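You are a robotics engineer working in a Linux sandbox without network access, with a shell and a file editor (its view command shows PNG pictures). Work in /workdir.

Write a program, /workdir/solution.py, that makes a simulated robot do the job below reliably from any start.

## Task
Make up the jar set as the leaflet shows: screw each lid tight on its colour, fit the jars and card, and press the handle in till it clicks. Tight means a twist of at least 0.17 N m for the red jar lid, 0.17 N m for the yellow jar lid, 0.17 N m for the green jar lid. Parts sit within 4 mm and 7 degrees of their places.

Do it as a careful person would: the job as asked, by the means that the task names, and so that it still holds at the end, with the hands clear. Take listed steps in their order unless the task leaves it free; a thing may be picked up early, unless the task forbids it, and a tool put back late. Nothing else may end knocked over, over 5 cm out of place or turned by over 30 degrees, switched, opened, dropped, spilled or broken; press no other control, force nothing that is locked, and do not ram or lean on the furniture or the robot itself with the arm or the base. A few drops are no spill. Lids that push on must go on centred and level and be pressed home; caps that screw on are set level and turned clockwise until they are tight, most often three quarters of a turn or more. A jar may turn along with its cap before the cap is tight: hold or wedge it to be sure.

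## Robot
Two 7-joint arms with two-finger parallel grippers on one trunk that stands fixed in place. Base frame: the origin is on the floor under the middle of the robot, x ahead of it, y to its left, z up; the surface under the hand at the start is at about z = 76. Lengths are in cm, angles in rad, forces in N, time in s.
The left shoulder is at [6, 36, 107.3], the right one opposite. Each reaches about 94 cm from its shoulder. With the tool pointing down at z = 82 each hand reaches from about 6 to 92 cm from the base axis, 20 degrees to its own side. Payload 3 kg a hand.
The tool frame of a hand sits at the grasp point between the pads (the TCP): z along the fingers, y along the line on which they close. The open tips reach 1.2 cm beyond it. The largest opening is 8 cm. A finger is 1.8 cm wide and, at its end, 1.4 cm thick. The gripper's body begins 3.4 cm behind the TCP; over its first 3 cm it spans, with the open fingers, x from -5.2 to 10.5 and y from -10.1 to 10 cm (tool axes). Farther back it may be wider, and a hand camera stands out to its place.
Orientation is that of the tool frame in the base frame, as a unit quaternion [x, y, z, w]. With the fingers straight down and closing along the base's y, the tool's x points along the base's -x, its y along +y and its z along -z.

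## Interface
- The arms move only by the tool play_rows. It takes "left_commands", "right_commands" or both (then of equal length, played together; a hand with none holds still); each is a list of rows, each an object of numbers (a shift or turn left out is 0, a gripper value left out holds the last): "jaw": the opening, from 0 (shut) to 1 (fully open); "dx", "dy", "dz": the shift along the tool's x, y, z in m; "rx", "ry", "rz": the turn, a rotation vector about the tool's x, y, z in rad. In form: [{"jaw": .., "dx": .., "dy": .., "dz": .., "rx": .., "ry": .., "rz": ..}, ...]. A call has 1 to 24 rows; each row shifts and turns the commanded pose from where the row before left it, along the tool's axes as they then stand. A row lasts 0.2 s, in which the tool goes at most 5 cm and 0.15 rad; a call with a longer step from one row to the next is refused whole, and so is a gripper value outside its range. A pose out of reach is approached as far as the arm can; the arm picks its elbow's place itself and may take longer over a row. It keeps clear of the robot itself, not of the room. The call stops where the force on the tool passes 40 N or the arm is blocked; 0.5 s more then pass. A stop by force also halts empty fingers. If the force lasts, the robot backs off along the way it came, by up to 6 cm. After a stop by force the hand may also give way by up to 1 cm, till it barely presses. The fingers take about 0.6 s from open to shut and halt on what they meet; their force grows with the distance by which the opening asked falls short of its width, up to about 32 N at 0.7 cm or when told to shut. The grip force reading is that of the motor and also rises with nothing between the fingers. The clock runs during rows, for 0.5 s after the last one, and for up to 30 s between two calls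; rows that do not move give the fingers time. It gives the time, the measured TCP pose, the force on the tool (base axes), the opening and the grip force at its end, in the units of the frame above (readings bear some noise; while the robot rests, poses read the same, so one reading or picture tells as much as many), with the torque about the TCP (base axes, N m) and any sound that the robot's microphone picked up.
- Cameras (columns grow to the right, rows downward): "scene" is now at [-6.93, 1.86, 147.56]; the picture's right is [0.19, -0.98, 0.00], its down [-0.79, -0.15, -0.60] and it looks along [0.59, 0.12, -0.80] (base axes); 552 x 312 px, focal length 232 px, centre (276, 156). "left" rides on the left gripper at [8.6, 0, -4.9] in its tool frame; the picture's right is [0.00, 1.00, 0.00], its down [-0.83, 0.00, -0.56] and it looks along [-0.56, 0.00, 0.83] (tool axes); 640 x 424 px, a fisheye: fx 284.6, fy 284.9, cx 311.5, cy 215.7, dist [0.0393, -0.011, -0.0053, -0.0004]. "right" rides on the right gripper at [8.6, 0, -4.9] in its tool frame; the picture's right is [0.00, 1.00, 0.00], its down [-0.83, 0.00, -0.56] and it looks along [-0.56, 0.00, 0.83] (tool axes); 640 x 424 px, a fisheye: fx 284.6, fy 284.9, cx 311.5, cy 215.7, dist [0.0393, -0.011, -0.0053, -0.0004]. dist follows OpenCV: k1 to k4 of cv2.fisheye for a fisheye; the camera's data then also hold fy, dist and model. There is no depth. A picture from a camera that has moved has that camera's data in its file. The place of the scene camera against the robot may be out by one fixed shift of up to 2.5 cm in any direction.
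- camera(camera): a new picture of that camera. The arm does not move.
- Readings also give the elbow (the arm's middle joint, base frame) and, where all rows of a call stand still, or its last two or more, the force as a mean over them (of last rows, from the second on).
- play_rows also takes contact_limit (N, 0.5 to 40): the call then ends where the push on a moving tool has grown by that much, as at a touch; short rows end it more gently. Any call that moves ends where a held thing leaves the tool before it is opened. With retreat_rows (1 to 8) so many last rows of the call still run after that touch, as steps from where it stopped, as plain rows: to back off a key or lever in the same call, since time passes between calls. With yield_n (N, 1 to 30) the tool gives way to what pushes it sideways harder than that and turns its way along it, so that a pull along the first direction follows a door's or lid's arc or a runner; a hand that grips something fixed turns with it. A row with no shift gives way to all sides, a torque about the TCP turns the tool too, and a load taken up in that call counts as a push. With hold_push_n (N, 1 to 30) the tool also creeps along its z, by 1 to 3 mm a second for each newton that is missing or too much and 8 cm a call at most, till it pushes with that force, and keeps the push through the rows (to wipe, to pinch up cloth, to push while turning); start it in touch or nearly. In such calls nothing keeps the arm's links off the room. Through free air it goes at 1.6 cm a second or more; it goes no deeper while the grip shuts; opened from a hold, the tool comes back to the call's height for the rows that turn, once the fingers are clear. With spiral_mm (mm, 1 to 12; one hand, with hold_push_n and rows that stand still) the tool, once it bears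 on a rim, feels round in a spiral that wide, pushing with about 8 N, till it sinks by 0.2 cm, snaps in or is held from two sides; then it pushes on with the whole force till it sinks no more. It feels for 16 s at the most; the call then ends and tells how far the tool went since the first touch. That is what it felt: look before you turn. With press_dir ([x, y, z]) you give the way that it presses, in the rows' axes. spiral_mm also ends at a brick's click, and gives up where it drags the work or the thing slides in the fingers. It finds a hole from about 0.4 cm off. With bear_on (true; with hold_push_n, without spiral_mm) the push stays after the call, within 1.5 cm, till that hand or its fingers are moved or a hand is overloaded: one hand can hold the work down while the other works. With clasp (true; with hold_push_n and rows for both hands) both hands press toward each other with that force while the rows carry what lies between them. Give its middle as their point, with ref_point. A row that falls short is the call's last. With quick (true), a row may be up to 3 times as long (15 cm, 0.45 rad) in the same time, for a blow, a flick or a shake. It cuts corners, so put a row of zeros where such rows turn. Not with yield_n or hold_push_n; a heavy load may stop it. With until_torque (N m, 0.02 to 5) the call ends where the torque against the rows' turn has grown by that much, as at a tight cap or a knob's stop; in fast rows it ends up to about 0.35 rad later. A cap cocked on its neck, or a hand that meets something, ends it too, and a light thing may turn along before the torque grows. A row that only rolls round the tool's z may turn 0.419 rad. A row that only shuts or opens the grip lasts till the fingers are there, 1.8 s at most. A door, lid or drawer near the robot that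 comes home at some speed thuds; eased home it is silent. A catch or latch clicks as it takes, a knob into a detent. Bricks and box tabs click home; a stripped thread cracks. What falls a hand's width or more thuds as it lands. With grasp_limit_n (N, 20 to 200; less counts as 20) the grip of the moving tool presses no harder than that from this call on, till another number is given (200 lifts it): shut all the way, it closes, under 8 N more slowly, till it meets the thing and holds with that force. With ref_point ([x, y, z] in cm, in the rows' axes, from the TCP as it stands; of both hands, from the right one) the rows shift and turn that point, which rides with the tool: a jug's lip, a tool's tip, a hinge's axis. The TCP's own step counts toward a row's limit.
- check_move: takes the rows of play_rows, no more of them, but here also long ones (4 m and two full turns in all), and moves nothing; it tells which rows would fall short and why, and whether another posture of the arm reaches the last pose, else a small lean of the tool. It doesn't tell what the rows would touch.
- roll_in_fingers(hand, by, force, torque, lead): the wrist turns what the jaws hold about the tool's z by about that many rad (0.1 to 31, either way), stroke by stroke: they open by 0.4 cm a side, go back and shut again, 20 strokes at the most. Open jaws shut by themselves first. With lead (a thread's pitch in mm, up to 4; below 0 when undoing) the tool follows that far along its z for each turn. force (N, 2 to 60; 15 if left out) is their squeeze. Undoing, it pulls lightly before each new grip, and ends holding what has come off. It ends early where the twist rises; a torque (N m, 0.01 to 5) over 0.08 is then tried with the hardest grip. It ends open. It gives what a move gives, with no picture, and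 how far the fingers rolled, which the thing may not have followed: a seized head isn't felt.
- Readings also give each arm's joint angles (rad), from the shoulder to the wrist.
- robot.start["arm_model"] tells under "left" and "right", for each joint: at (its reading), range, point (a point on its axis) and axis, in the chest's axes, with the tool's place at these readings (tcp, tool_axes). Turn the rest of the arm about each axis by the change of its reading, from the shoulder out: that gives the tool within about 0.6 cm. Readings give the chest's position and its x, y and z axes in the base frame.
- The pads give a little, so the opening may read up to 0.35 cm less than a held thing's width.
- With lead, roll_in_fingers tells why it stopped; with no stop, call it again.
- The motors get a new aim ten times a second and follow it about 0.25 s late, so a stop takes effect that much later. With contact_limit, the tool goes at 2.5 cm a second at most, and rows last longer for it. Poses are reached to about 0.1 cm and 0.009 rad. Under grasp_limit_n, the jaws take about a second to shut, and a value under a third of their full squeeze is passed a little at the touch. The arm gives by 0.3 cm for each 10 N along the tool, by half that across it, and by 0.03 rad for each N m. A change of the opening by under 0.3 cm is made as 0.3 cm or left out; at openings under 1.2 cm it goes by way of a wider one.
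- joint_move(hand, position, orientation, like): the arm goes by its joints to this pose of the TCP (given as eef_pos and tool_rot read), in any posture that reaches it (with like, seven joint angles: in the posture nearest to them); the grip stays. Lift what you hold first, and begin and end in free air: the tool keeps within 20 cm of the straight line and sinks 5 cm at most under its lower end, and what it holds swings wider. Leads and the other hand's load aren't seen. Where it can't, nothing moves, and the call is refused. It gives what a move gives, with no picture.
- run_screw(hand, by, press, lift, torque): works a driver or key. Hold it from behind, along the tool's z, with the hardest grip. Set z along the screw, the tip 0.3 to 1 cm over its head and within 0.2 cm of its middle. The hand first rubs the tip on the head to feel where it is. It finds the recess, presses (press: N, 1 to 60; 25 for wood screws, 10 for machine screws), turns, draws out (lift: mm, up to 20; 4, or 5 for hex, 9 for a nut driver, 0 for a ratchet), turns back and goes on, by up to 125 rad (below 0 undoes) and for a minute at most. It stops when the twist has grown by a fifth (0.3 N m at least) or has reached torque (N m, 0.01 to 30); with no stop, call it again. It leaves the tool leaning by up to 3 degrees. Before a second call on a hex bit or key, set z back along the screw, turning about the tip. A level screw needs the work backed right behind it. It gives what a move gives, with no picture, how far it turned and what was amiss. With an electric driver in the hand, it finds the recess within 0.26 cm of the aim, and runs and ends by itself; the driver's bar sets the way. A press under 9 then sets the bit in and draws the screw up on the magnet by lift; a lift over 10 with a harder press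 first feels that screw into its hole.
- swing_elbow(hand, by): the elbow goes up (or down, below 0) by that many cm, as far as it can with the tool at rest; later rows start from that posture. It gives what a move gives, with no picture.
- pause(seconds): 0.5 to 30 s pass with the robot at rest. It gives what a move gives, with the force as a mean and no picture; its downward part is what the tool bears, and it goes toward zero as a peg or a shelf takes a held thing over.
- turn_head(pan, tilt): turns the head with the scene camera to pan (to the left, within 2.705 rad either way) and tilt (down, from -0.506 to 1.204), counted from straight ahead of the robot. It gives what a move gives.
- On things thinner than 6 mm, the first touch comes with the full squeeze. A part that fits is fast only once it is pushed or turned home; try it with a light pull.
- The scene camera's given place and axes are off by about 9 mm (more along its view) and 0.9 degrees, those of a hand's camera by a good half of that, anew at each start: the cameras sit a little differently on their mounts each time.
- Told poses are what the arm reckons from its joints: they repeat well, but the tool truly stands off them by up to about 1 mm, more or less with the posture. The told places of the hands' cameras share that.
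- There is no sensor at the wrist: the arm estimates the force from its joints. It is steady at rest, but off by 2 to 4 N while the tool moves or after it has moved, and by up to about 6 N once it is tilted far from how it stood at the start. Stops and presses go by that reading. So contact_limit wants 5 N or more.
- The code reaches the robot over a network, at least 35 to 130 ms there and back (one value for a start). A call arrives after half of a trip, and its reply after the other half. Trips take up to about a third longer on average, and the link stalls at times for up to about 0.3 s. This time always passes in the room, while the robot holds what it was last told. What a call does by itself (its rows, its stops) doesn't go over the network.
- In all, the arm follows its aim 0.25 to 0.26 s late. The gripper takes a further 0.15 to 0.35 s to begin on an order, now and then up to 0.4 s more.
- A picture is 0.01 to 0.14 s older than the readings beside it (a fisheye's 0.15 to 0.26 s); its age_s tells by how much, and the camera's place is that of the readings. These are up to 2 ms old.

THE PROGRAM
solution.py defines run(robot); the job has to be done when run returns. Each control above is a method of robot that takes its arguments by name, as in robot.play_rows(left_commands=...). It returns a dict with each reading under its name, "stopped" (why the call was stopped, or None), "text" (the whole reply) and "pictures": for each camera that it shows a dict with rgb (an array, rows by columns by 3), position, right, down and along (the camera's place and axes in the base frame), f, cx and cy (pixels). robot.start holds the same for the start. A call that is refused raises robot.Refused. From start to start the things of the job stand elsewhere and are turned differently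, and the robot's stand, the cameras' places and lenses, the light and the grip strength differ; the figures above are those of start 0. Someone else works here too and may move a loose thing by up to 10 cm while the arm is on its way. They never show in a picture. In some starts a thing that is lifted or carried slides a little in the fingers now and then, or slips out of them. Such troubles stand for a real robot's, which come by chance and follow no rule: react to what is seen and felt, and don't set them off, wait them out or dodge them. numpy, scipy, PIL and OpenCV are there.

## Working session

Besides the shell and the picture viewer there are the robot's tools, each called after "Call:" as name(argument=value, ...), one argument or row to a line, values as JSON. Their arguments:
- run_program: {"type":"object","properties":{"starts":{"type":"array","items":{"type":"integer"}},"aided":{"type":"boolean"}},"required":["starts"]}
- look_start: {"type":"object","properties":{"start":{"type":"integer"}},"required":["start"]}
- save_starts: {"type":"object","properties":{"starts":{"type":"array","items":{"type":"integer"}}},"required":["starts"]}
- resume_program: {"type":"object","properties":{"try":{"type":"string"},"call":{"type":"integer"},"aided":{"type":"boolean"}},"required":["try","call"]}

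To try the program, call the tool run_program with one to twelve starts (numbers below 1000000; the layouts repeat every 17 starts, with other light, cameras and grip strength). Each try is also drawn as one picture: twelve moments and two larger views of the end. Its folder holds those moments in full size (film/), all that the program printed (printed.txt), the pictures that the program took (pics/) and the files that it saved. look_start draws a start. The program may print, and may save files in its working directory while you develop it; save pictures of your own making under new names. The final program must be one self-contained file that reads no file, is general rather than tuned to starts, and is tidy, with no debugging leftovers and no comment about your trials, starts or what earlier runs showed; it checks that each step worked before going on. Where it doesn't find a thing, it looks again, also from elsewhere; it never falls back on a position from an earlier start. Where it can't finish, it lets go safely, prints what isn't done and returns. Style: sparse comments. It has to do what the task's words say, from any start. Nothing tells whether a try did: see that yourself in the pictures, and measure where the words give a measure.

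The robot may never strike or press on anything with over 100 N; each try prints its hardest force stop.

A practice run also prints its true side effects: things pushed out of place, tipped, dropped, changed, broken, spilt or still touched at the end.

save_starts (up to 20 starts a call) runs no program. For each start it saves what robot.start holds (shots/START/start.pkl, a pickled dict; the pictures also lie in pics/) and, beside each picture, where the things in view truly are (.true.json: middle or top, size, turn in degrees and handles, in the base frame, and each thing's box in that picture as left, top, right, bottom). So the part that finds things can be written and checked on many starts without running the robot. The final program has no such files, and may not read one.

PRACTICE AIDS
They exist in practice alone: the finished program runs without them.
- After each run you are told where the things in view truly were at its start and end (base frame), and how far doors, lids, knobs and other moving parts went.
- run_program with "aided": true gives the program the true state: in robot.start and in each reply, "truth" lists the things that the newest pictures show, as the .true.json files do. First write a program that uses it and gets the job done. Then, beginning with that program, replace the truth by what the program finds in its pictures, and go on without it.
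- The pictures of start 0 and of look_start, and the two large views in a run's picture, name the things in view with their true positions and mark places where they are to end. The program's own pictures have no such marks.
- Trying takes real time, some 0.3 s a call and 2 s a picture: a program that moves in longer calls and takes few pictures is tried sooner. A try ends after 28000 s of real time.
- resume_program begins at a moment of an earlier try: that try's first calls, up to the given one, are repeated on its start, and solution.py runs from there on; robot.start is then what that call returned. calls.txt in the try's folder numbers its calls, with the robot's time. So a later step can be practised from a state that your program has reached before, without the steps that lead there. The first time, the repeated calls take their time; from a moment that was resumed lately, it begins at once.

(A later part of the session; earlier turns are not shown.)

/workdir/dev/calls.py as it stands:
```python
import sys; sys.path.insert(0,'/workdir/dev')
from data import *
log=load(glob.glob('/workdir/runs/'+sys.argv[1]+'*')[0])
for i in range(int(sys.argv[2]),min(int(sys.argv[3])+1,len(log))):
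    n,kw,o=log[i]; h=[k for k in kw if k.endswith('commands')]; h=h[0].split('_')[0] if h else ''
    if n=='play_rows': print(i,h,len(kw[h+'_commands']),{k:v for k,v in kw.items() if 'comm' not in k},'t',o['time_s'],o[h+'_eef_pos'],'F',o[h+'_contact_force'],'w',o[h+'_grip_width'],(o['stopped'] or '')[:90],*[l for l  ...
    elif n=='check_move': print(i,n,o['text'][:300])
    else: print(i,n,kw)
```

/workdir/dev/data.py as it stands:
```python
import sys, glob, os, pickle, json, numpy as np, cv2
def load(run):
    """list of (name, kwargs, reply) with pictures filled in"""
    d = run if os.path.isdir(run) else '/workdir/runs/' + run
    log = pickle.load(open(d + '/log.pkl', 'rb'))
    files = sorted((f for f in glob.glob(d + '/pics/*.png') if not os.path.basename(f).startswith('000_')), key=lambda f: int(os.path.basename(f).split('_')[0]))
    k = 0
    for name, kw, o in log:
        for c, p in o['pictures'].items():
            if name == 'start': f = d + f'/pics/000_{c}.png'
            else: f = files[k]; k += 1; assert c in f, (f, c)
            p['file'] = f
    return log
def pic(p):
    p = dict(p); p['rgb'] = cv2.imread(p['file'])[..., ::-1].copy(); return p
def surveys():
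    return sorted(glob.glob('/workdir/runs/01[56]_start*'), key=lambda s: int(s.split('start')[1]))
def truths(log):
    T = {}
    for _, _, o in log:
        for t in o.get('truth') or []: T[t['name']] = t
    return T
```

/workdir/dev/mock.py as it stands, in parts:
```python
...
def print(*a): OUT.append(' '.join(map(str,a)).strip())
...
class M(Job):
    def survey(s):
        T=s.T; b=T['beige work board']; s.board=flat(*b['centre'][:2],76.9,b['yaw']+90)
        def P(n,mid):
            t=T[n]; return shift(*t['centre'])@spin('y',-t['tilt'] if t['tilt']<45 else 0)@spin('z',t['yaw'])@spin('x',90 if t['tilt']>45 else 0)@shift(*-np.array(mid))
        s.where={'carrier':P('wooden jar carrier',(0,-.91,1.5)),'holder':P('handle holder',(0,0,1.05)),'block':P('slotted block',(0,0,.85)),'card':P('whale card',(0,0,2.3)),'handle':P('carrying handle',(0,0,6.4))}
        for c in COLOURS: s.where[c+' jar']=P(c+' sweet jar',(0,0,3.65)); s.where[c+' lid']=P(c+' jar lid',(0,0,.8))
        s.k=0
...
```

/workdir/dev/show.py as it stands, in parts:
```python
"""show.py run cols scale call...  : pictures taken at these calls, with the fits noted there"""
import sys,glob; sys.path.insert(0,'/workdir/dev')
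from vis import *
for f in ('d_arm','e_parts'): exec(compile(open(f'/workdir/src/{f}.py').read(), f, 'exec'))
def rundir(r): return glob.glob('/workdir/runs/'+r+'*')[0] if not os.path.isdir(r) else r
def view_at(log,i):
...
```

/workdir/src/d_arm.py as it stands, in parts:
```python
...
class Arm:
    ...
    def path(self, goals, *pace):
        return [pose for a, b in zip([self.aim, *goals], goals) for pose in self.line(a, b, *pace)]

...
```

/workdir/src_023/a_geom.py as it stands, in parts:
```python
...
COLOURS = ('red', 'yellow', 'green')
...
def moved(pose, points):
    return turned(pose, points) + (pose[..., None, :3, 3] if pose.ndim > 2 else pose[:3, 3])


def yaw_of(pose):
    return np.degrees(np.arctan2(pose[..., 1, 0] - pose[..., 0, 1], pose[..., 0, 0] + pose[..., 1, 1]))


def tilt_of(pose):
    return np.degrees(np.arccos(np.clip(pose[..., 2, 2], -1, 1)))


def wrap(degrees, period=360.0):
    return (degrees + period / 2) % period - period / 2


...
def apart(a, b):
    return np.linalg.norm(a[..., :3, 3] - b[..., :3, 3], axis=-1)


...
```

View /workdir/tmp/a.png

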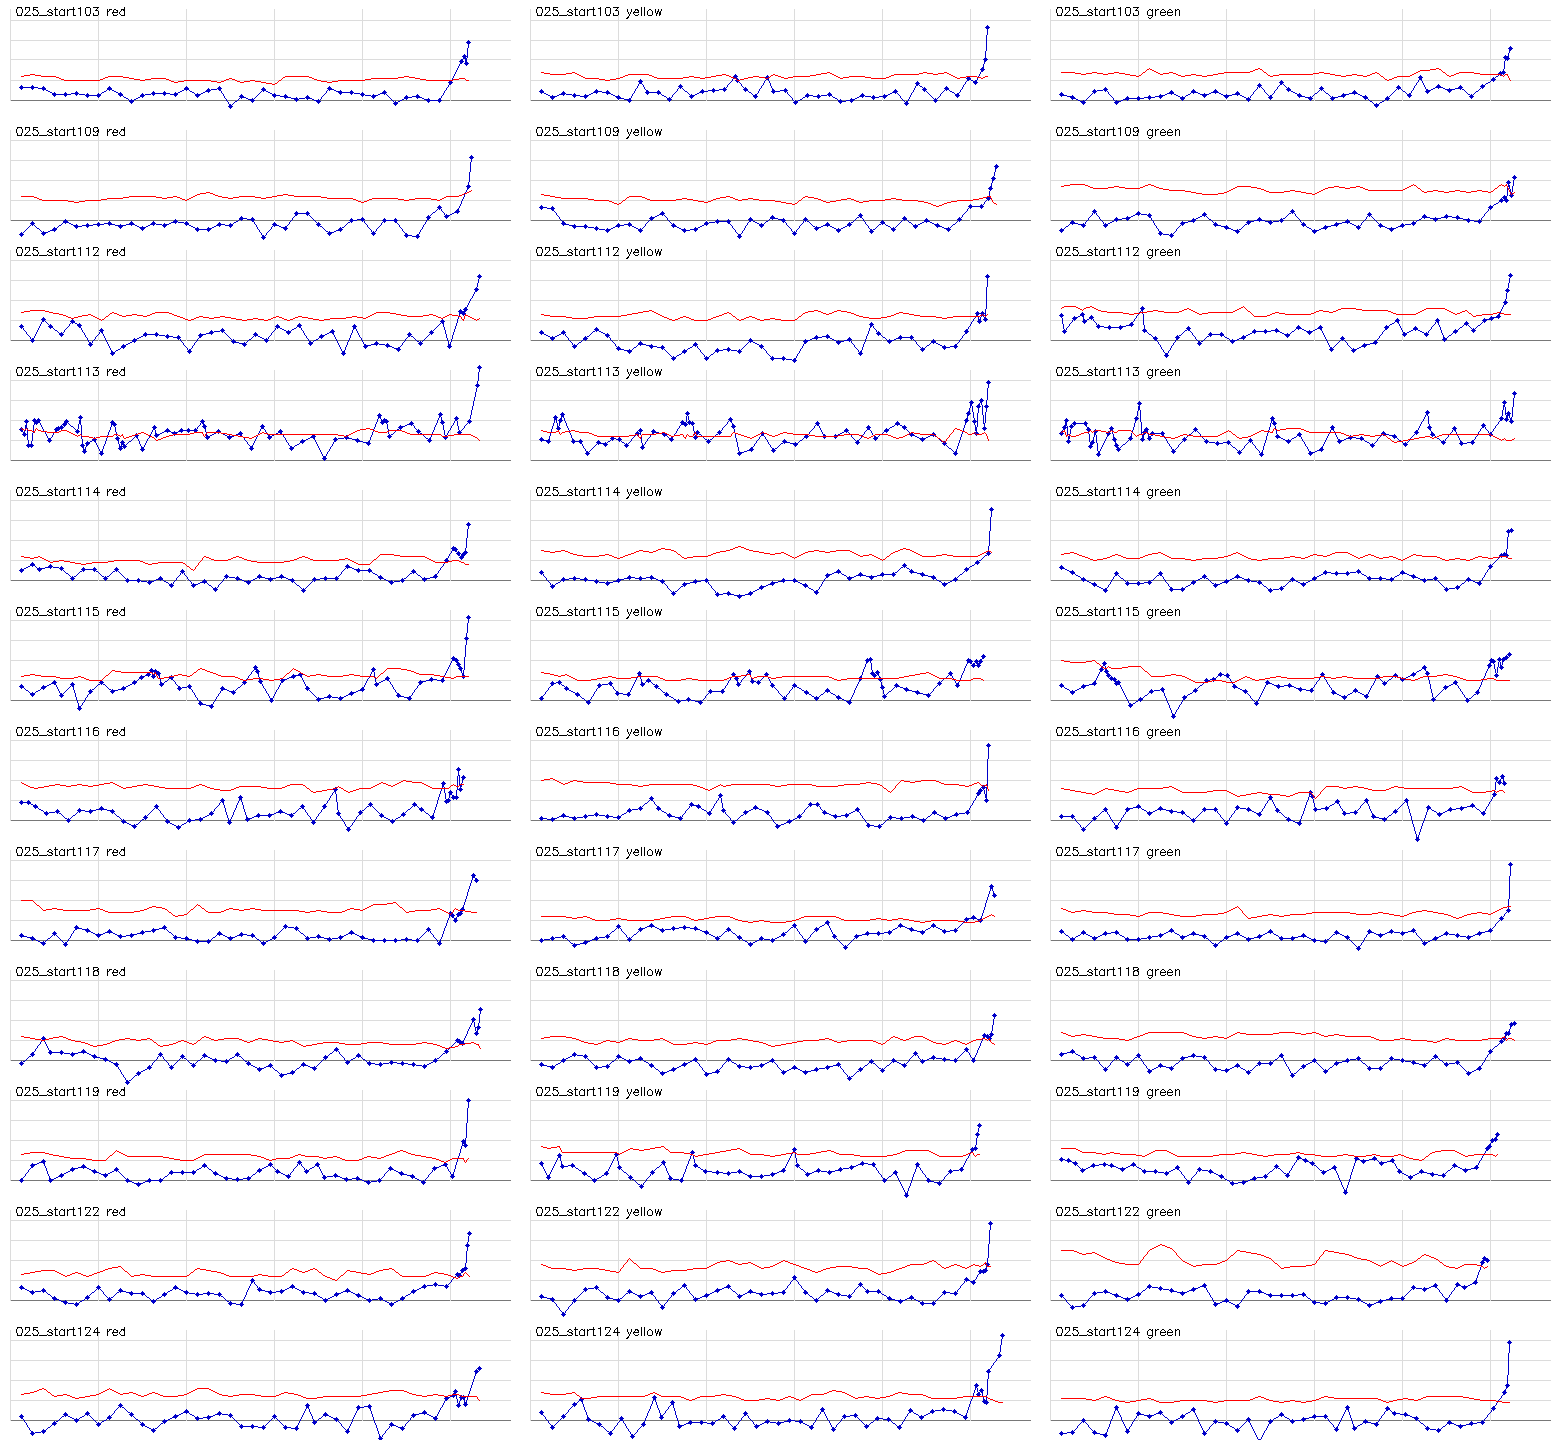

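```bash
cd /workdir && grep -l crack runs/*/debug.txt runs/*/calls.txt 2>/dev/null | head; python dev/calls.py 025_start122 309 328; python dev/calls.py 025_start122 385 397; python - <<'EOF'
import sys; sys.path.insert(0,'dev')
from data import *
log=load('runs/025_start122')
for i in (321,322,323,324,325,326,393,394,395): print(i,log[i][2].get('left_joint angles'),log[i][2].get('left_elbow'),log[i][2].get('left_ft_torque'))
print(log[326][2]['text'][:900])
EOF
python dev/show.py 025_start122 3 0.8 313 319 329 333 336 339
```

```text
309 check_move every row is in reach
310 left 10 {} t 438.9 [46.82, -0.22, 86.4] F [0.5, -1.5, -1.1] w 7.2 
311 pause {'seconds': 0.5}
312 camera {'camera': 'left'}
313 left 3 {} t 441.4 [46.76, -0.29, 82.48] F [0.2, -1.4, -0.5] w 7.2 
314 left 4 {'contact_limit': 9} t 443.6 [46.74, -0.31, 78.49] F [1.1, -2.0, -0.9] w 7.2 
315 left 1 {} t 445.4 [46.73, -0.31, 78.49] F [1.1, -2.1, -0.8] w 4.92 
316 left 9 {} t 448.2 [36.85, 10.46, 94.51] F [1.4, -1.8, -2.3] w 4.92 
317 pause {'seconds': 0.5}
318 camera {'camera': 'left'}
319 left 9 {} t 451.9 [39.37, 19.06, 87.58] F [2.1, -0.6, 0.1] w 4.92 
320 pause {'seconds': 0.5}
321 camera {'camera': 'left'}
322 left 1 {} t 453.9 [39.35, 19.05, 87.09] F [1.9, -1.2, 0.1] w 4.92 
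323 pause {'seconds': 0.5}
324 left 9 {'contact_limit': 7} t 457.3 [39.37, 19.04, 85.83] F [2.8, 2.8, -1.0] w 4.92 stopped in row 9 (left hand): the force on the tool changed by as much as was asked; the c
325 left 3 {} t 458.7 [39.64, 18.99, 85.82] F [-2.7, -0.7, 3.0] w 4.92 stopped in row 3 (left hand): the force on the tool passed its limit at 48 N (the readings
326 left 3 {} t 460.1 [39.72, 19.03, 85.77] F [-3.3, 1.7, 4.0] w 4.92 stopped in row 3 (left hand): the force on the tool passed its limit at 48 N (the readings
327 pause {'seconds': 0.5}
328 left 1 {} t 462.5 [39.72, 19.01, 85.78] F [-0.8, 0.5, 0.7] w 5.91 
385 left 3 {} t 541.8 [39.7, 18.9, 85.6] F [0.2, 1.2, 16.3] w 4.95 
386 left 3 {} t 543.0 [39.7, 18.91, 85.59] F [0.8, -1.4, 17.4] w 4.95 
387 left 3 {} t 544.1 [39.7, 18.9, 85.57] F [0.1, 1.5, 16.7] w 4.95 
388 left 3 {} t 545.3 [39.71, 18.91, 85.55] F [-1.9, 0.5, 18.5] w 4.95 
389 left 3 {} t 546.5 [39.44, 19.01, 85.71] F [1.7, -0.7, -2.4] w 4.95 
390 left 1 {} t 547.7 [39.49, 19.04, 85.78] F [-0.5, -0.9, -1.2] w 6.06 
391 pause {'seconds': 0.5}
392 left 12 {} t 551.8 [39.46, 19.04, 85.63] F [2.1, 0.8, -1.3] w 6.06 
393 left 1 {} t 553.5 [39.49, 19.05, 85.63] F [0.0, 0.9, -1.2] w 4.92 
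394 left 3 {} t 555.0 [39.64, 18.93, 85.53] F [1.4, -3.4, -0.4] w 4.92 stopped in row 3 (left hand): the force on the tool passed its limit at 45 N (the readings
395 left 3 {} t 556.3 [39.7, 18.94, 85.53] F [-0.9, 0.9, 1.7] w 4.92 stopped in row 3 (left hand): the force on the tool passed its limit at 40 N (the readings
396 pause {'seconds': 0.5}
397 left 1 {} t 558.8 [39.68, 18.95, 85.52] F [1.4, -1.1, -2.0] w 5.91 
321 None None None
322 [-0.695, -0.239, 1.274, 2.787, 0.51, 0.48, 0.614] [7.12, 26.68, 138.59] [-0.04, 0.08, 0.09]
323 [-0.695, -0.239, 1.274, 2.787, 0.51, 0.48, 0.614] [7.1, 26.62, 138.58] [-0.05, 0.09, 0.08]
324 [-0.817, -0.164, 1.382, 2.794, 0.415, 0.408, 0.681] [9.39, 27.8, 138.68] [-0.36, 0.08, -0.07]
325 [-0.848, -0.15, 1.401, 2.787, 0.38, 0.408, 0.703] [9.88, 28.1, 138.8] [0.21, -0.05, -0.03]
326 [-0.822, -0.127, 1.363, 2.791, 0.339, 0.396, 0.569] [10.29, 28.8, 138.9] [0.01, 0.01, 0.02]
393 [-0.602, -0.073, 1.114, 2.805, 0.183, 0.37, 0.841] [11.31, 30.71, 139.11] [-0.1, -0.07, -0.07]
394 [-0.623, -0.058, 1.126, 2.8, 0.138, 0.37, 0.874] [11.68, 30.99, 139.09] [0.35, 0.08, -0.05]
395 [-0.618, -0.051, 1.115, 2.796, 0.112, 0.374, 0.723] [11.9, 31.1, 139.02] [-0.01, 0.14, 0.07]
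time_s: 460.1
left_eef_pos: [39.72, 19.03, 85.77]
left_tool_rot: [-0.171, 0.985, -0.002, 0.0]
left_contact_force: [-3.3, 1.7, 4.0]
left_ft_torque: [0.01, 0.01, 0.02]
left_grip_width: 4.92
left_gripper_force: 43.7
left_joint angles: [-0.822, -0.127, 1.363, 2.791, 0.339, 0.396, 0.569]
left_elbow: [10.29, 28.8, 138.9]
right_eef_pos: [35.98, -45.96, 108.1]
right_tool_rot: [-0.002, 1.0, -0.001, 0.003]
right_contact_force: [0.3, 1.7, 2.6]
right_ft_torque: [-0.01, 0.06, -0.01]
right_grip_width: 8.01
right_gripper_force: 0.1
right_joint angles: [-0.672, -0.805, 0.312, 2.723, 0.239, 1.203, -0.541]
right_elbow: [-6.0, -23.3, 134.88]
left joints allow a turn about the tool's z of: [4.363, -2.094]
chest position: [-0.01, -0.01, 107.32]
chest axes: [[1.0, 0.0, 0.0001], [0.0, 1.0, 0.0], [-0.0001, 0.0, 1.0]]
head pan, tilt: [0.286, 0.913]
stops so far: 2, the hardest at 48 N
stopped in row 3 (left hand
```

View /workdir/tmp/a.png

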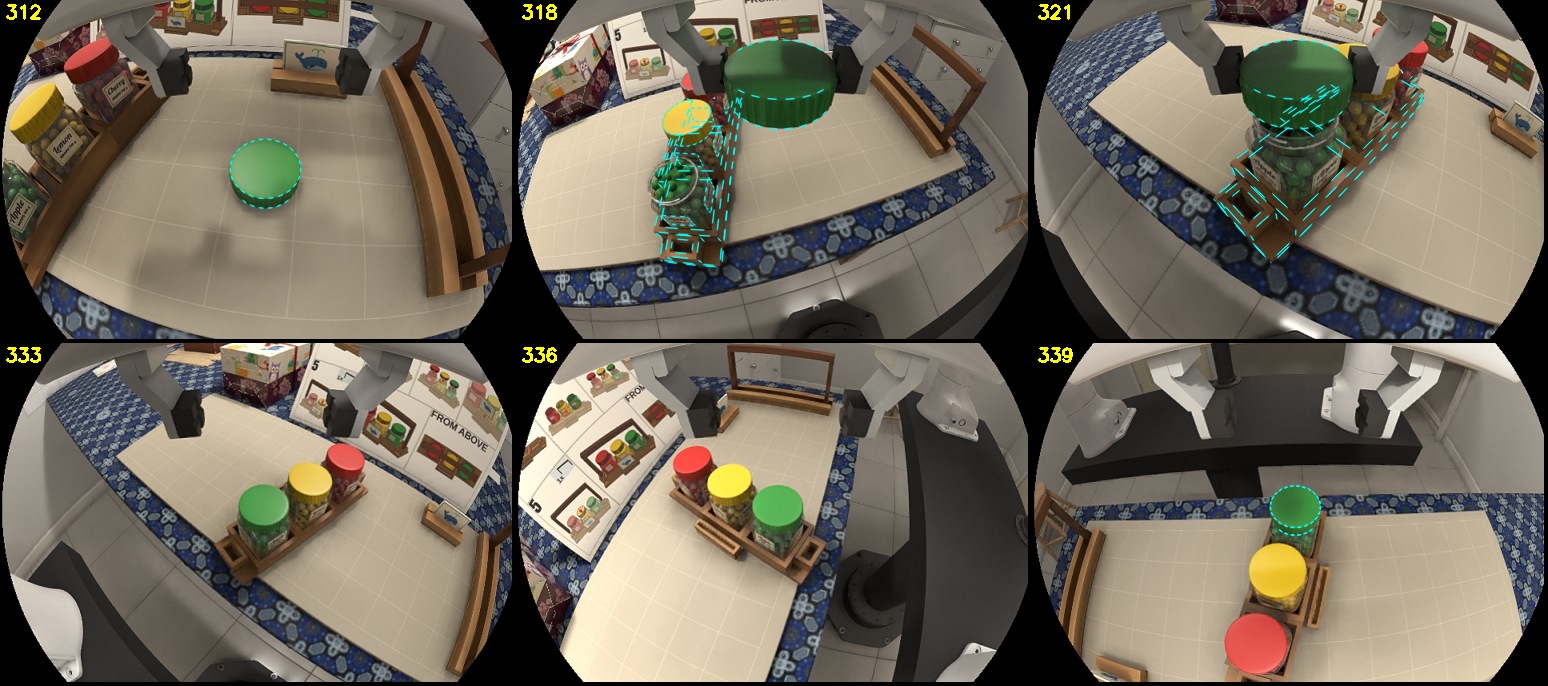

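```bash
cd /workdir && grep -n "^\[4[5-9][0-9]\]\|^\[5[01][0-9]\]" runs/025_start114/debug.txt | grep -v screw | cut -d: -f2-; python dev/calls.py 025_start114 458 490; python dev/show.py 025_start114 3 0.8 461 464 470 473 489 511
```

```text
[455]    confirm carrier was (0.01 0.03 -0.00 0.5 0.0) fit (0.06 0.04 -0.00 -0.4 0.0) sh 0.79 n 84 lk 0.69
[455]    refit red jar was (-0.07 -0.01 0.05 0.4 0.0) fit (-0.06 -0.05 0.05 0.4 0.0) sh 0.00 n 0 lk 0.00
[455]    refit yellow jar was (-0.03 0.02 0.05 0.2 0.0) fit (-0.02 0.00 0.05 0.3 0.0) sh 0.92 n 11 lk 0.00
[455]    refit green jar was (-0.01 -0.01 0.05 4.2 0.0) fit (-0.01 0.10 0.05 0.4 0.0) sh 1.00 n 12 lk 0.00
[455]    refit red lid was (-0.02 -0.03 0.05 0.0 0.0) fit (-0.06 -0.05 0.05 0.0 0.0) sh 0.00 n 0 lk 0.00
[455]    refit yellow lid was (-0.02 -0.00 0.05 0.0 0.0) fit (-0.01 -0.02 0.05 0.0 0.0) sh 1.00 n 24 lk 0.00
[455]    confirm green lid was (0.04 -0.04 0.05 0.0 0.0) fit (-0.02 0.03 0.05 0.0 0.0) sh 1.00 n 24 lk 0.87
[458]    way card right 0.9 grip 12 twist 26 -1
[464]    confirm card was (0.03 -0.12 -0.00 -0.0 0.0) fit (-0.05 -0.04 -0.00 -0.1 0.0) sh 0.87 n 55 lk 0.67
[470]    confirm carrier was (0.06 0.04 -0.00 -0.4 0.0) fit (0.03 0.05 -0.00 -0.2 0.0) sh 0.93 n 166 lk 0.79
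[470]    refit red jar was (-0.12 -0.01 0.05 0.6 0.0) fit (-0.12 0.01 0.05 0.7 0.0) sh 0.93 n 14 lk 0.00
[470]    refit yellow jar was (-0.05 0.01 0.05 0.5 0.0) fit (-0.10 0.01 0.05 0.5 0.0) sh 0.94 n 15 lk 0.00
[470]    refit green jar was (-0.02 0.10 0.05 0.6 0.0) fit (-0.08 0.04 0.05 0.2 0.0) sh 1.00 n 12 lk 0.00
[470]    refit red lid was (-0.08 -0.02 0.05 0.0 0.0) fit (-0.10 -0.01 0.05 0.0 0.0) sh 0.96 n 23 lk 0.00
[470]    refit yellow lid was (-0.04 -0.01 0.05 0.0 0.0) fit (-0.06 0.01 0.05 0.0 0.0) sh 1.00 n 24 lk 0.00
[470]    refit green lid was (-0.02 0.03 0.05 0.0 0.0) fit (-0.01 0.03 0.05 0.0 0.0) sh 0.96 n 23 lk 0.00
[473]    confirm carrier was (0.03 0.05 -0.00 -0.2 0.0) fit (0.03 0.06 -0.00 -0.1 0.0) sh 0.81 n 93 lk 0.56
[476]    short 1.29 [0. 0.] heard: thud
[479]    slid 0.51
[483]    short 0.78 [0. 0.] heard: thud
[489]    confirm carrier was (0.13 0.06 -0.00 -0.1 0.0) fit (-0.02 0.03 -0.00 0.4 0.0) sh 0.90 n 145 lk 0.78
[489]    refit red jar was (-0.12 0.01 0.05 0.3 0.0) fit (-0.15 -0.00 0.05 0.1 0.0) sh 0.87 n 13 lk 0.00
[489]    refit yellow jar was (-0.04 0.00 0.05 0.0 0.0) fit (-0.09 0.02 0.05 0.8 0.0) sh 0.67 n 8 lk 0.00
[489]    refit green jar was (-0.06 0.04 0.05 0.7 0.0) fit (-0.06 0.04 0.05 0.6 0.0) sh 1.00 n 12 lk 0.00
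[489]    refit red lid was (-0.11 -0.01 0.05 0.0 0.0) fit (-0.12 -0.00 0.05 0.0 0.0) sh 0.92 n 22 lk 0.00
[489]    refit yellow lid was (-0.00 0.01 0.05 0.0 0.0) fit (-0.01 0.01 0.05 0.0 0.0) sh 1.00 n 24 lk 0.00
[489]    refit green lid was (0.00 0.02 0.05 0.0 0.0) fit (-0.01 0.03 0.05 0.0 0.0) sh 0.96 n 23 lk 0.00
[489]    confirm card was (0.01 0.10 -0.60 -1.1 -12.0) fit (0.32 0.03 -0.54 -1.1 -11.6) sh 0.58 n 15 lk 0.82
[489] card: it does not sit in its place
[489]    drag -6.59243850814896 left [ 0. 12.] 25.0
[494]    confirm carrier was (-0.02 0.03 -0.00 0.4 0.0) fit (-0.00 0.07 -0.00 0.3 0.0) sh 0.84 n 97 lk 0.59
[504]    confirm carrier was (0.86 0.25 0.00 7.4 0.0) fit (0.02 0.02 0.00 -0.3 0.0) sh 0.76 n 139 lk 0.77
[504]    refit red jar was (-0.12 0.01 0.05 -7.6 0.0) fit (-0.07 -0.23 0.05 -5.1 0.0) sh 0.83 n 10 lk 0.00
[504]    refit yellow jar was (-0.14 0.06 0.05 0.4 0.0) fit (-0.15 0.07 0.05 -0.7 0.0) sh 0.83 n 10 lk 0.00
[504]    refit green jar was (-0.19 0.02 0.05 -0.1 0.0) fit (-0.15 0.08 0.05 -0.8 0.0) sh 0.92 n 11 lk 0.00
[504]    refit red lid was (-0.10 0.01 0.05 0.0 0.0) fit (-0.05 0.01 0.05 0.0 0.0) sh 0.96 n 23 lk 0.00
[504]    refit yellow lid was (-0.11 0.07 0.05 0.0 0.0) fit (-0.12 0.04 0.05 0.0 0.0) sh 0.96 n 23 lk 0.00
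[504]    refit green lid was (-0.14 0.03 0.05 0.0 0.0) fit (-0.14 0.04 0.05 0.0 0.0) sh 0.94 n 16 lk 0.00
[505]    way card left 0.4 grip 16 twist -12 1
[511]    confirm card was (1.02 -10.17 -0.54 -18.1 -11.6) fit (1.93 -10.98 -0.54 -18.3 -11.6) sh 0.24 n 20 lk 0.38
[511] card: the card is not where it was seen
458 check_move every row is in reach
459 right 13 {} t 662.5 [55.42, -17.69, 92.07] F [0.6, -0.2, -0.5] w 6.02 
460 pause {'seconds': 0.5}
461 camera {'camera': 'right'}
462 right 15 {} t 667.8 [64.33, -16.05, 88.08] F [1.3, -0.4, -1.0] w 2.43 
463 pause {'seconds': 0.5}
464 camera {'camera': 'right'}
465 right 3 {} t 670.1 [64.24, -16.01, 86.11] F [-0.2, -1.2, -0.1] w 2.43 
466 right 5 {'contact_limit': 9} t 672.2 [64.25, -15.99, 82.03] F [0.8, 0.6, 0.0] w 2.43 
467 right 1 {} t 673.4 [64.25, -16.06, 82.11] F [0.2, 0.4, 0.1] w 0.16 
468 right 13 {} t 676.5 [44.31, 5.49, 93.98] F [-0.4, -0.3, -0.2] w 0.16 
469 pause {'seconds': 0.5}
470 camera {'camera': 'right'}
471 right 6 {} t 679.7 [53.33, 5.04, 84.46] F [-0.5, 1.0, -0.7] w 0.16 
472 pause {'seconds': 0.5}
473 camera {'camera': 'right'}
474 right 1 {} t 681.7 [53.28, 5.15, 84.56] F [-0.5, 1.2, -1.3] w 0.16 
475 pause {'seconds': 0.5}
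476 right 14 {'contact_limit': 7} t 684.7 [53.48, 5.15, 83.62] F [-1.0, 0.4, 0.1] w 0.16 stopped in row 7 (right hand): the force on the tool changed by as much as was asked; the 
477 right 1 {} t 685.4 [53.4, 5.13, 84.47] F [-0.1, 0.3, -1.1] w 0.16 
478 right 1 {} t 686.2 [52.89, 5.17, 84.63] F [-0.1, -0.4, -1.4] w 0.16 
479 right 9 {'contact_limit': 7} t 688.1 [53.03, 5.2, 84.02] F [0.3, -1.2, 0.4] w 0.16 stopped in row 7 (right hand): the force on the tool changed by as much as was asked; the 
480 right 2 {} t 689.0 [52.76, 5.01, 84.96] F [-0.3, -0.1, -2.2] w 0.16 
481 right 1 {} t 689.8 [53.22, 5.01, 84.97] F [-0.7, -0.3, -1.5] w 0.16 
482 pause {'seconds': 0.5}
483 right 14 {'contact_limit': 7} t 693.4 [53.43, 5.05, 83.61] F [0.1, -0.1, -0.1] w 0.16 stopped in row 10 (right hand): the force on the tool changed by as much as was asked; the
484 right 1 {} t 694.8 [53.46, 5.14, 83.62] F [1.6, -1.0, -0.8] w 0.76 
485 right 5 {} t 696.4 [52.24, 5.18, 90.5] F [0.3, -0.3, -2.0] w 0.73 
486 pause {'seconds': 0.5}
487 right 5 {} t 699.0 [43.24, 5.5, 94.02] F [0.6, 0.5, -0.7] w 0.73 
488 pause {'seconds': 0.5}
489 camera {'camera': 'right'}
490 right 18 {} t 704.7 [36.07, -46.02, 108.01] F [0.2, 0.1, -0.8] w 0.73 
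```

View /workdir/tmp/a.png

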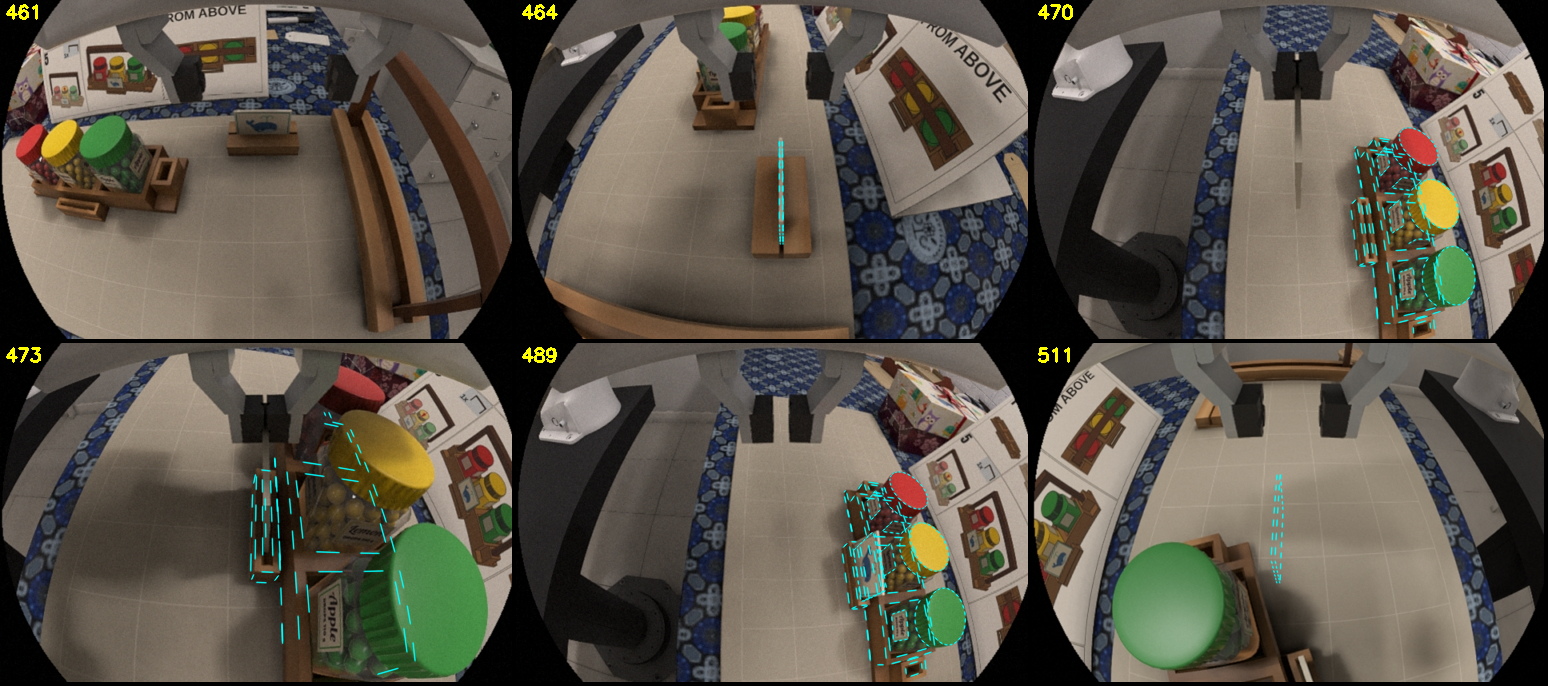

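```bash
cd /workdir && cat > dev/inhand.py <<'EOF'
import sys,glob; sys.path.insert(0,'/workdir/dev')
from show import *
NAMES = {'carrier': 'wooden jar carrier', 'card': 'whale card', 'handle': 'carrying handle', **{c + ' jar': c + ' sweet jar' for c in COLOURS}, **{c + ' lid': c + ' jar lid' for c in COLOURS}}
MID=lambda name:np.array({'carrier': (0, -0.91, 1.5), 'card': (0, 0, 2.3), 'handle': (0, 0, 6.4)}.get(name, (0, 0, 3.65) if 'jar' in name else (0, 0, .8)),float)
kind=sys.argv[1]
for d in [d for r in sys.argv[2:] for d in sorted(glob.glob('/workdir/runs/'+r+'*'))]:
    log=load(d)
    for i,(n,kw,o) in enumerate(log):
        if n!='camera' or not o.get('notes'): continue
        nt=o['notes'][-1]
        if nt[1]!='carrier' or nt[0]!='confirm': continue
        W=nt[4]; T={t['name']:t for t in o.get('truth') or []}; C=nt[3]
        for name in W:
            if kind in name and NAMES[name] in T and name not in nt[7] and 78.3<W[name][2,3]<88 and apart(W[name],C)<14 and NAMES['carrier'] in T:
                e=C[:3,:3].T@(moved(W[name],MID(name))-T[NAMES[name]]['centre']); ec=C[:3,:3].T@(moved(C,MID('carrier'))-T[NAMES['carrier']]['centre'])
                nxt=[l for l in open(d+'/debug.txt') if 'short' in l and i<int(l[1:l.index(']')])<i+6]
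                print(d[-12:],i,name,kw['camera'][0],'load err',e.round(2),'tilt %.1f/%.1f'%(tilt_of(W[name]),T[NAMES[name]]['tilt']),'yaw %.1f'%wrap(yaw_of(W[name])-T[NAMES[name]]['yaw'],90),'carrier err',ec.round(2),'yaw %.1f'%wrap(yaw_of(C)-T[NAMES['carrier']]['yaw']),'rel',(e-ec)[:2].round(2),nxt[0].split()[2] if nxt else '')
EOF
python dev/inhand.py card 023 024 025; python dev/inhand.py jar 025
```

```text
s/023_start0 488 card l load err [ 0.01  0.08 -0.  ] tilt 10.0/10.0 yaw 0.3 carrier err [-0.17  0.06 -0.13] yaw -0.5 rel [0.17 0.02] 0.72
s/023_start5 609 card r load err [0.04 0.04 0.05] tilt 10.1/10.0 yaw -0.4 carrier err [0.12 0.07 0.  ] yaw -0.4 rel [-0.08 -0.03] 0.56
024_start104 371 card r load err [ 0.22  0.02 -0.04] tilt 10.4/10.0 yaw 0.1 carrier err [-0.05  0.17 -0.  ] yaw 0.3 rel [ 0.26 -0.15] 0.54
024_start106 485 card l load err [0.07 0.02 0.01] tilt 9.9/10.0 yaw -0.3 carrier err [-0.03  0.09  0.  ] yaw -0.5 rel [ 0.1  -0.07] 0.58
024_start110 404 card r load err [0.06 0.04 0.04] tilt 10.2/10.0 yaw -0.0 carrier err [-0.06  0.1   0.  ] yaw 0.4 rel [ 0.13 -0.06] 0.56
024_start111 404 card r load err [-0.04 -0.07 -0.08] tilt 9.9/10.0 yaw -0.2 carrier err [-0.17  0.05  0.  ] yaw -0.3 rel [ 0.13 -0.12] 0.56
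025_start103 417 card r load err [-0.08  0.    0.02] tilt 10.0/10.0 yaw -0.1 carrier err [0.01 0.04 0.  ] yaw 0.2 rel [-0.09 -0.04] 0.57
025_start109 458 card l load err [-0.09 -0.03  0.01] tilt 9.8/10.0 yaw 0.2 carrier err [0.28 0.08 0.  ] yaw 0.3 rel [-0.38 -0.11] 1.23
025_start112 414 card r load err [-0.08  0.12  0.02] tilt 9.9/10.0 yaw 0.2 carrier err [-0.1   0.08 -0.  ] yaw -0.2 rel [0.02 0.04] 0.56
025_start114 473 card r load err [ 0.16 -0.11  0.29] tilt 10.0/11.0 yaw -0.2 carrier err [-0.07  0.03 -0.  ] yaw -0.1 rel [ 0.23 -0.13] 1.29
025_start114 562 card l load err [-0.02 -0.01 -0.01] tilt 12.7/12.0 yaw 0.0 carrier err [-0.07  0.01  0.  ] yaw 0.3 rel [ 0.05 -0.02] 
025_start115 439 card r load err [-0.    0.06  0.02] tilt 10.4/10.0 yaw 0.4 carrier err [-0.09  0.06 -0.  ] yaw -0.5 rel [ 0.09 -0.01] 0.54
025_start116 464 card l load err [0.04 0.08 0.07] tilt 10.1/10.0 yaw 0.0 carrier err [ 0.17  0.13 -0.  ] yaw -0.3 rel [-0.12 -0.05] 0.63
025_start117 426 card l load err [ 0.04 -0.05  0.06] tilt 10.0/10.0 yaw 0.0 carrier err [0.09 0.   0.  ] yaw 0.2 rel [-0.05 -0.05] 0.60
025_start118 453 card r load err [ 0.04 -0.06 -0.01] tilt 10.2/10.0 yaw -0.3 carrier err [0.07 0.04 0.  ] yaw -0.1 rel [-0.03 -0.11] 0.53
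025_start119 422 card l load err [-0.05 -0.05  0.07] tilt 10.1/10.0 yaw 0.0 carrier err [-0.01  0.09 -0.  ] yaw -0.0 rel [-0.04 -0.13] 0.54
025_start122 468 card l load err [-0.02  0.16 -0.01] tilt 10.2/10.0 yaw -0.0 carrier err [0.09 0.11 0.  ] yaw 0.1 rel [-0.11  0.05] 0.55
025_start124 471 card r load err [ 0.09 -0.03 -0.04] tilt 10.1/10.0 yaw -0.3 carrier err [-0.06  0.07  0.  ] yaw -0.3 rel [ 0.15 -0.1 ] 0.54
025_start103 44 red jar l load err [0.01 0.01 0.01] tilt 0.1/0.0 yaw -0.2 carrier err [-0.05 -0.05 -0.  ] yaw 0.6 rel [0.06 0.06] 0.03
025_start103 66 yellow jar l load err [ 0.08 -0.03 -0.02] tilt 0.1/0.0 yaw 0.7 carrier err [-0.    0.01 -0.  ] yaw -0.2 rel [ 0.08 -0.04] 0.00
025_start103 88 green jar l load err [-0.06 -0.11 -0.12] tilt 0.1/1.0 yaw 0.9 carrier err [ 0.11  0.06 -0.  ] yaw -0.3 rel [-0.17 -0.17] -0.02
025_start109 44 red jar l load err [-0.01 -0.04  0.02] tilt 0.2/0.0 yaw 0.2 carrier err [-0.19 -0.08  0.  ] yaw 0.4 rel [0.18 0.04] 0.03
025_start109 68 yellow jar r load err [-0.01 -0.05 -0.08] tilt 0.2/1.0 yaw 0.2 carrier err [0.85 0.11 0.  ] yaw -9.6 rel [-0.86 -0.16] 
025_start109 74 yellow jar r load err [-0.02 -0.01 -0.  ] tilt 0.1/1.0 yaw 0.1 carrier err [ 0.46 -0.01  0.  ] yaw 0.4 rel [-0.48 -0.  ] 2.09
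025_start109 120 green jar l load err [-0.02  0.05  0.01] tilt 0.3/0.0 yaw 0.2 carrier err [-0.    0.05  0.  ] yaw 0.6 rel [-0.02 -0.01] 0.02
025_start112 44 red jar l load err [ 0.01  0.03 -0.16] tilt 0.3/0.0 yaw 0.3 carrier err [-0.09 -0.02  0.  ] yaw 0.2 rel [0.09 0.04] -0.18
025_start112 69 yellow jar r load err [-0.11  0.03 -0.07] tilt 0.3/1.0 yaw 0.5 carrier err [ 0.03 -0.03  0.  ] yaw 0.3 rel [-0.14  0.05] -0.08
025_start112 93 green jar l load err [-0.02 -0.01 -0.15] tilt 0.3/0.0 yaw 0.5 carrier err [0.03 0.05 0.  ] yaw 0.2 rel [-0.05 -0.05] -0.13
025_start113 44 red jar l load err [ 0.06  0.02 -0.04] tilt 0.2/0.0 yaw 0.6 carrier err [-0.07  0.05  0.  ] yaw -0.3 rel [ 0.13 -0.03] 0.01
025_start113 66 yellow jar l load err [ 0.04  0.03 -0.03] tilt 0.3/0.0 yaw 0.4 carrier err [-0.02  0.04  0.  ] yaw -0.1 rel [ 0.07 -0.01] 0.01
025_start113 88 green jar l load err [-0.04  0.01 -0.04] tilt 0.1/0.0 yaw 0.7 carrier err [0.04 0.13 0.  ] yaw -0.2 rel [-0.08 -0.12] -0.01
025_start114 62 red jar l load err [ 0.02 -0.04 -0.11] tilt 0.3/1.0 yaw -0.3 carrier err [ 0.04 -0.01 -0.  ] yaw 0.0 rel [-0.02 -0.03] -0.14
025_start114 108 yellow jar l load err [-0.04 -0.08 -0.04] tilt 0.1/0.0 yaw 0.7 carrier err [-0.03 -0.08 -0.  ] yaw 0.1 rel [-0.   -0.01] -0.02
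025_start114 130 green jar l load err [-0.03 -0.07 -0.05] tilt 0.1/0.0 yaw 1.0 carrier err [ 0.06 -0.09 -0.  ] yaw -0.0 rel [-0.08  0.02] -0.06
025_start115 44 red jar l load err [ 0.01 -0.09  0.06] tilt 0.3/0.0 yaw 0.8 carrier err [-0.17 -0.01 -0.  ] yaw 0.0 rel [ 0.18 -0.08] 0.07
025_start115 66 yellow jar l load err [-0.03  0.02 -0.02] tilt 0.3/1.0 yaw 0.6 carrier err [-0.13  0.02 -0.  ] yaw -0.4 rel [0.1  0.01] 0.01
025_start115 90 green jar r load err [-0.14 -0.04 -0.08] tilt 0.1/0.0 yaw 0.0 carrier err [-0.07  0.04 -0.  ] yaw -0.3 rel [-0.07 -0.08] -0.05
025_start116 63 red jar l load err [ 0.03 -0.02  0.04] tilt 0.3/0.0 yaw -0.3 carrier err [-0.05  0.02  0.  ] yaw -0.6 rel [ 0.08 -0.04] -0.01
025_start116 85 yellow jar l load err [-0.    0.02  0.04] tilt 0.2/0.0 yaw -0.5 carrier err [0.12 0.04 0.  ] yaw -0.5 rel [-0.12 -0.01] -0.01
025_start116 118 green jar l load err [0.02 0.01 0.03] tilt 0.3/0.0 yaw 0.1 carrier err [ 0.08  0.08 -0.  ] yaw 0.5 rel [-0.06 -0.08] 0.01
025_start117 44 red jar l load err [-0.01 -0.03 -0.06] tilt 0.2/1.0 yaw -0.3 carrier err [ 0.1 -0.   0. ] yaw -0.2 rel [-0.11 -0.03] 1.69
025_start117 77 yellow jar l load err [ 0.07 -0.01 -0.02] tilt 0.1/0.0 yaw 0.5 carrier err [0.1  0.02 0.  ] yaw -0.4 rel [-0.03 -0.03] -0.02
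025_start117 99 green jar l load err [ 0.03 -0.01 -0.19] tilt 0.4/1.0 yaw -0.5 carrier err [ 0.12 -0.01  0.  ] yaw -0.1 rel [-0.09 -0.  ] -0.14
025_start118 45 red jar l load err [-0.05  0.21  0.05] tilt 0.1/0.0 yaw 0.6 carrier err [-0.2   0.31  0.  ] yaw -0.2 rel [ 0.15 -0.1 ] 0.04
025_start118 85 yellow jar l load err [ 0.01  0.11 -0.01] tilt 0.4/0.0 yaw 0.0 carrier err [-0.1   0.13  0.  ] yaw -0.1 rel [ 0.11 -0.02] 0.03
025_start118 107 green jar l load err [0.03 0.09 0.02] tilt 0.3/0.0 yaw 0.0 carrier err [0.02 0.29 0.  ] yaw -0.2 rel [ 0.  -0.2] 1.71
025_start119 44 red jar l load err [-0.   -0.    0.01] tilt 0.1/0.0 yaw 0.3 carrier err [ 0.04  0.1  -0.  ] yaw 0.0 rel [-0.04 -0.1 ] 0.02
025_start119 66 yellow jar l load err [ 0.02  0.04 -0.04] tilt 0.3/0.0 yaw 0.2 carrier err [-0.06  0.06 -0.  ] yaw 0.0 rel [ 0.08 -0.01] 0.00
025_start119 88 green jar l load err [-0.02  0.03 -0.  ] tilt 0.3/0.0 yaw 0.3 carrier err [-0.07  0.38 -0.  ] yaw 0.1 rel [ 0.05 -0.35] 0.02
025_start122 66 red jar l load err [ 0.06  0.13 -0.01] tilt 0.2/0.0 yaw 0.9 carrier err [0.26 0.16 0.  ] yaw 0.6 rel [-0.2  -0.03] 0.02
025_start122 89 yellow jar l load err [ 0.15  0.13 -0.09] tilt 0.3/0.0 yaw -0.3 carrier err [0.15 0.03 0.  ] yaw 0.3 rel [0.  0.1] -0.07
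025_start122 111 green jar l load err [ 0.02  0.1  -0.01] tilt 0.4/0.0 yaw 0.5 carrier err [0.07 0.04 0.  ] yaw 0.4 rel [-0.05  0.05] 0.00
025_start124 62 red jar l load err [ 0.02 -0.05 -0.01] tilt 0.1/0.0 yaw 0.6 carrier err [-0.17  0.05  0.  ] yaw 0.2 rel [ 0.19 -0.1 ] -0.01
025_start124 106 yellow jar l load err [ 0.05 -0.    0.02] tilt 0.0/0.0 yaw 0.2 carrier err [0.02 0.05 0.  ] yaw 0.0 rel [ 0.03 -0.05] -0.01
025_start124 128 green jar l load err [0.04 0.03 0.03] tilt 0.3/1.0 yaw 0.3 carrier err [0.12 0.04 0.  ] yaw 0.2 rel [-0.08 -0.  ] 0.03
```

```bash
cd /workdir && cat > dev/carerr.py <<'EOF'
import sys,glob; sys.path.insert(0,'/workdir/dev')
from show import *
M=np.array((0,-.91,1.5))
rows=[]
for d in [d for r in sys.argv[1:] for d in sorted(glob.glob('/workdir/runs/'+r+'*'))]:
    log=load(d); last=None
    for i,(n,kw,o) in enumerate(log):
        if 'left_eef_pos' in o: last=o
        if n!='camera': continue
        T={t['name']:t for t in o.get('truth') or []}.get('wooden jar carrier')
        for nt in o.get('notes',[]):
            if nt[1]!='carrier' or nt[0]!='confirm' or not T: continue
            E=[np.r_[(C[:3,:3].T@(moved(C,M)-T['centre']))[:2],wrap(yaw_of(C)-T['yaw'])] for C in (nt[2],nt[3])]
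            c=kw['camera']; z=last[c+'_eef_pos'][2]; w=last[c+'_grip_width']
            hover=len(o['notes'])<=2 and not any(x[0]=='refit' for x in o['notes']) and any(l[0]=='play_rows' and 'contact_limit' in l[1] for l in log[i:i+5])
            rows.append((d[-8:],i,hover,len(nt[7]),z,w,*E))
for h in (False,True):
    R=[r for r in rows if r[2]==h]
    A=np.array([r[6] for r in R]); B=np.array([r[7] for r in R]); ok=np.abs(A[:,:2]).max(1)<.5
    print('hover',h,len(R),'was rms',np.sqrt((A[ok]**2).mean(0)).round(3),'fit rms',np.sqrt((B[ok]**2).mean(0)).round(3),'mean',B[ok].mean(0).round(3))
    for r in R:
        if np.abs(r[7][:2]).max()>.22 or abs(r[7][2])>1.2: print('  ',r[0],r[1],'riders',r[3],'z %.0f w %.1f'%r[4:6],r[6].round(2),r[7].round(2))
EOF
python dev/carerr.py 024 025
```

```text
hover False 331 was rms [0.09 0.11 1.27] fit rms [0.09 0.1  0.6 ] mean [ 0.    0.06 -0.01]
   start106 423 riders 5 z 94 w 6.0 [-0.14 -0.93  7.97] [ 0.17 -0.03  9.88]
   start110 207 riders 3 z 94 w 6.0 [ 0.26  1.28 12.89] [ 0.3   1.31 12.72]
   start111 88 riders 2 z 97 w 6.6 [-0.07  0.05 -4.49] [ 0.53  0.05 -0.09]
   start109 68 riders 1 z 86 w 5.1 [-0.06 -0.06  0.08] [ 0.85  0.11 -9.58]
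   start118 42 riders 0 z 94 w 5.1 [-0.05  0.08 -0.19] [-0.05  0.37  0.21]
   start118 54 riders 0 z 94 w 6.7 [-0.2   0.31 -0.22] [-0.08  0.25 -0.31]
   start118 82 riders 1 z 94 w 5.1 [-0.08  0.25 -0.31] [-0.18  0.31 -0.14]
   start118 94 riders 1 z 94 w 6.7 [ 0.    0.12 -0.14] [ 0.05  0.29 -0.15]
   start118 104 riders 2 z 94 w 5.1 [ 0.05  0.29 -0.15] [ 0.06  0.29 -0.04]
   start118 121 riders 2 z 94 w 6.7 [ 0.02  0.29 -0.15] [ 0.04  0.26 -0.27]
   start118 131 riders 3 z 95 w 4.9 [ 0.04  0.26 -0.27] [ 0.01  0.23 -0.34]
   start118 222 riders 3 z 94 w 6.0 [0.03 0.36 2.6 ] [0.02 0.32 0.05]
   start118 232 riders 4 z 95 w 4.9 [0.02 0.32 0.05] [ 0.07  0.32 -0.04]
   start118 322 riders 4 z 94 w 6.0 [ 0.24  0.21 -0.02] [ 0.07  0.27 -0.46]
   start118 422 riders 5 z 94 w 6.0 [0.27 0.2  0.43] [ 0.07  0.31 -0.1 ]
hover True 155 was rms [0.07 0.1  0.85] fit rms [0.09 0.08 0.31] mean [0.01 0.04 0.04]
   start109 74 riders 1 z 86 w 5.1 [-0.1  -0.02  0.12] [ 0.46 -0.01  0.39]
   start109 458 riders 6 z 84 w 0.2 [ 0.07  0.04 -0.05] [0.28 0.08 0.31]
   start109 514 riders 7 z 93 w 1.8 [0.09 0.02 0.03] [ 0.24 -0.22  0.12]
   start118 45 riders 0 z 86 w 5.1 [-0.05  0.37  0.21] [-0.2   0.31 -0.22]
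   start118 107 riders 2 z 86 w 5.1 [ 0.06  0.29 -0.04] [ 0.02  0.29 -0.15]
   start119 88 riders 2 z 87 w 5.0 [-0.08  0.05  0.18] [-0.07  0.38  0.07]
   start122 66 riders 0 z 86 w 5.1 [0.06 0.16 0.65] [0.26 0.16 0.55]
```

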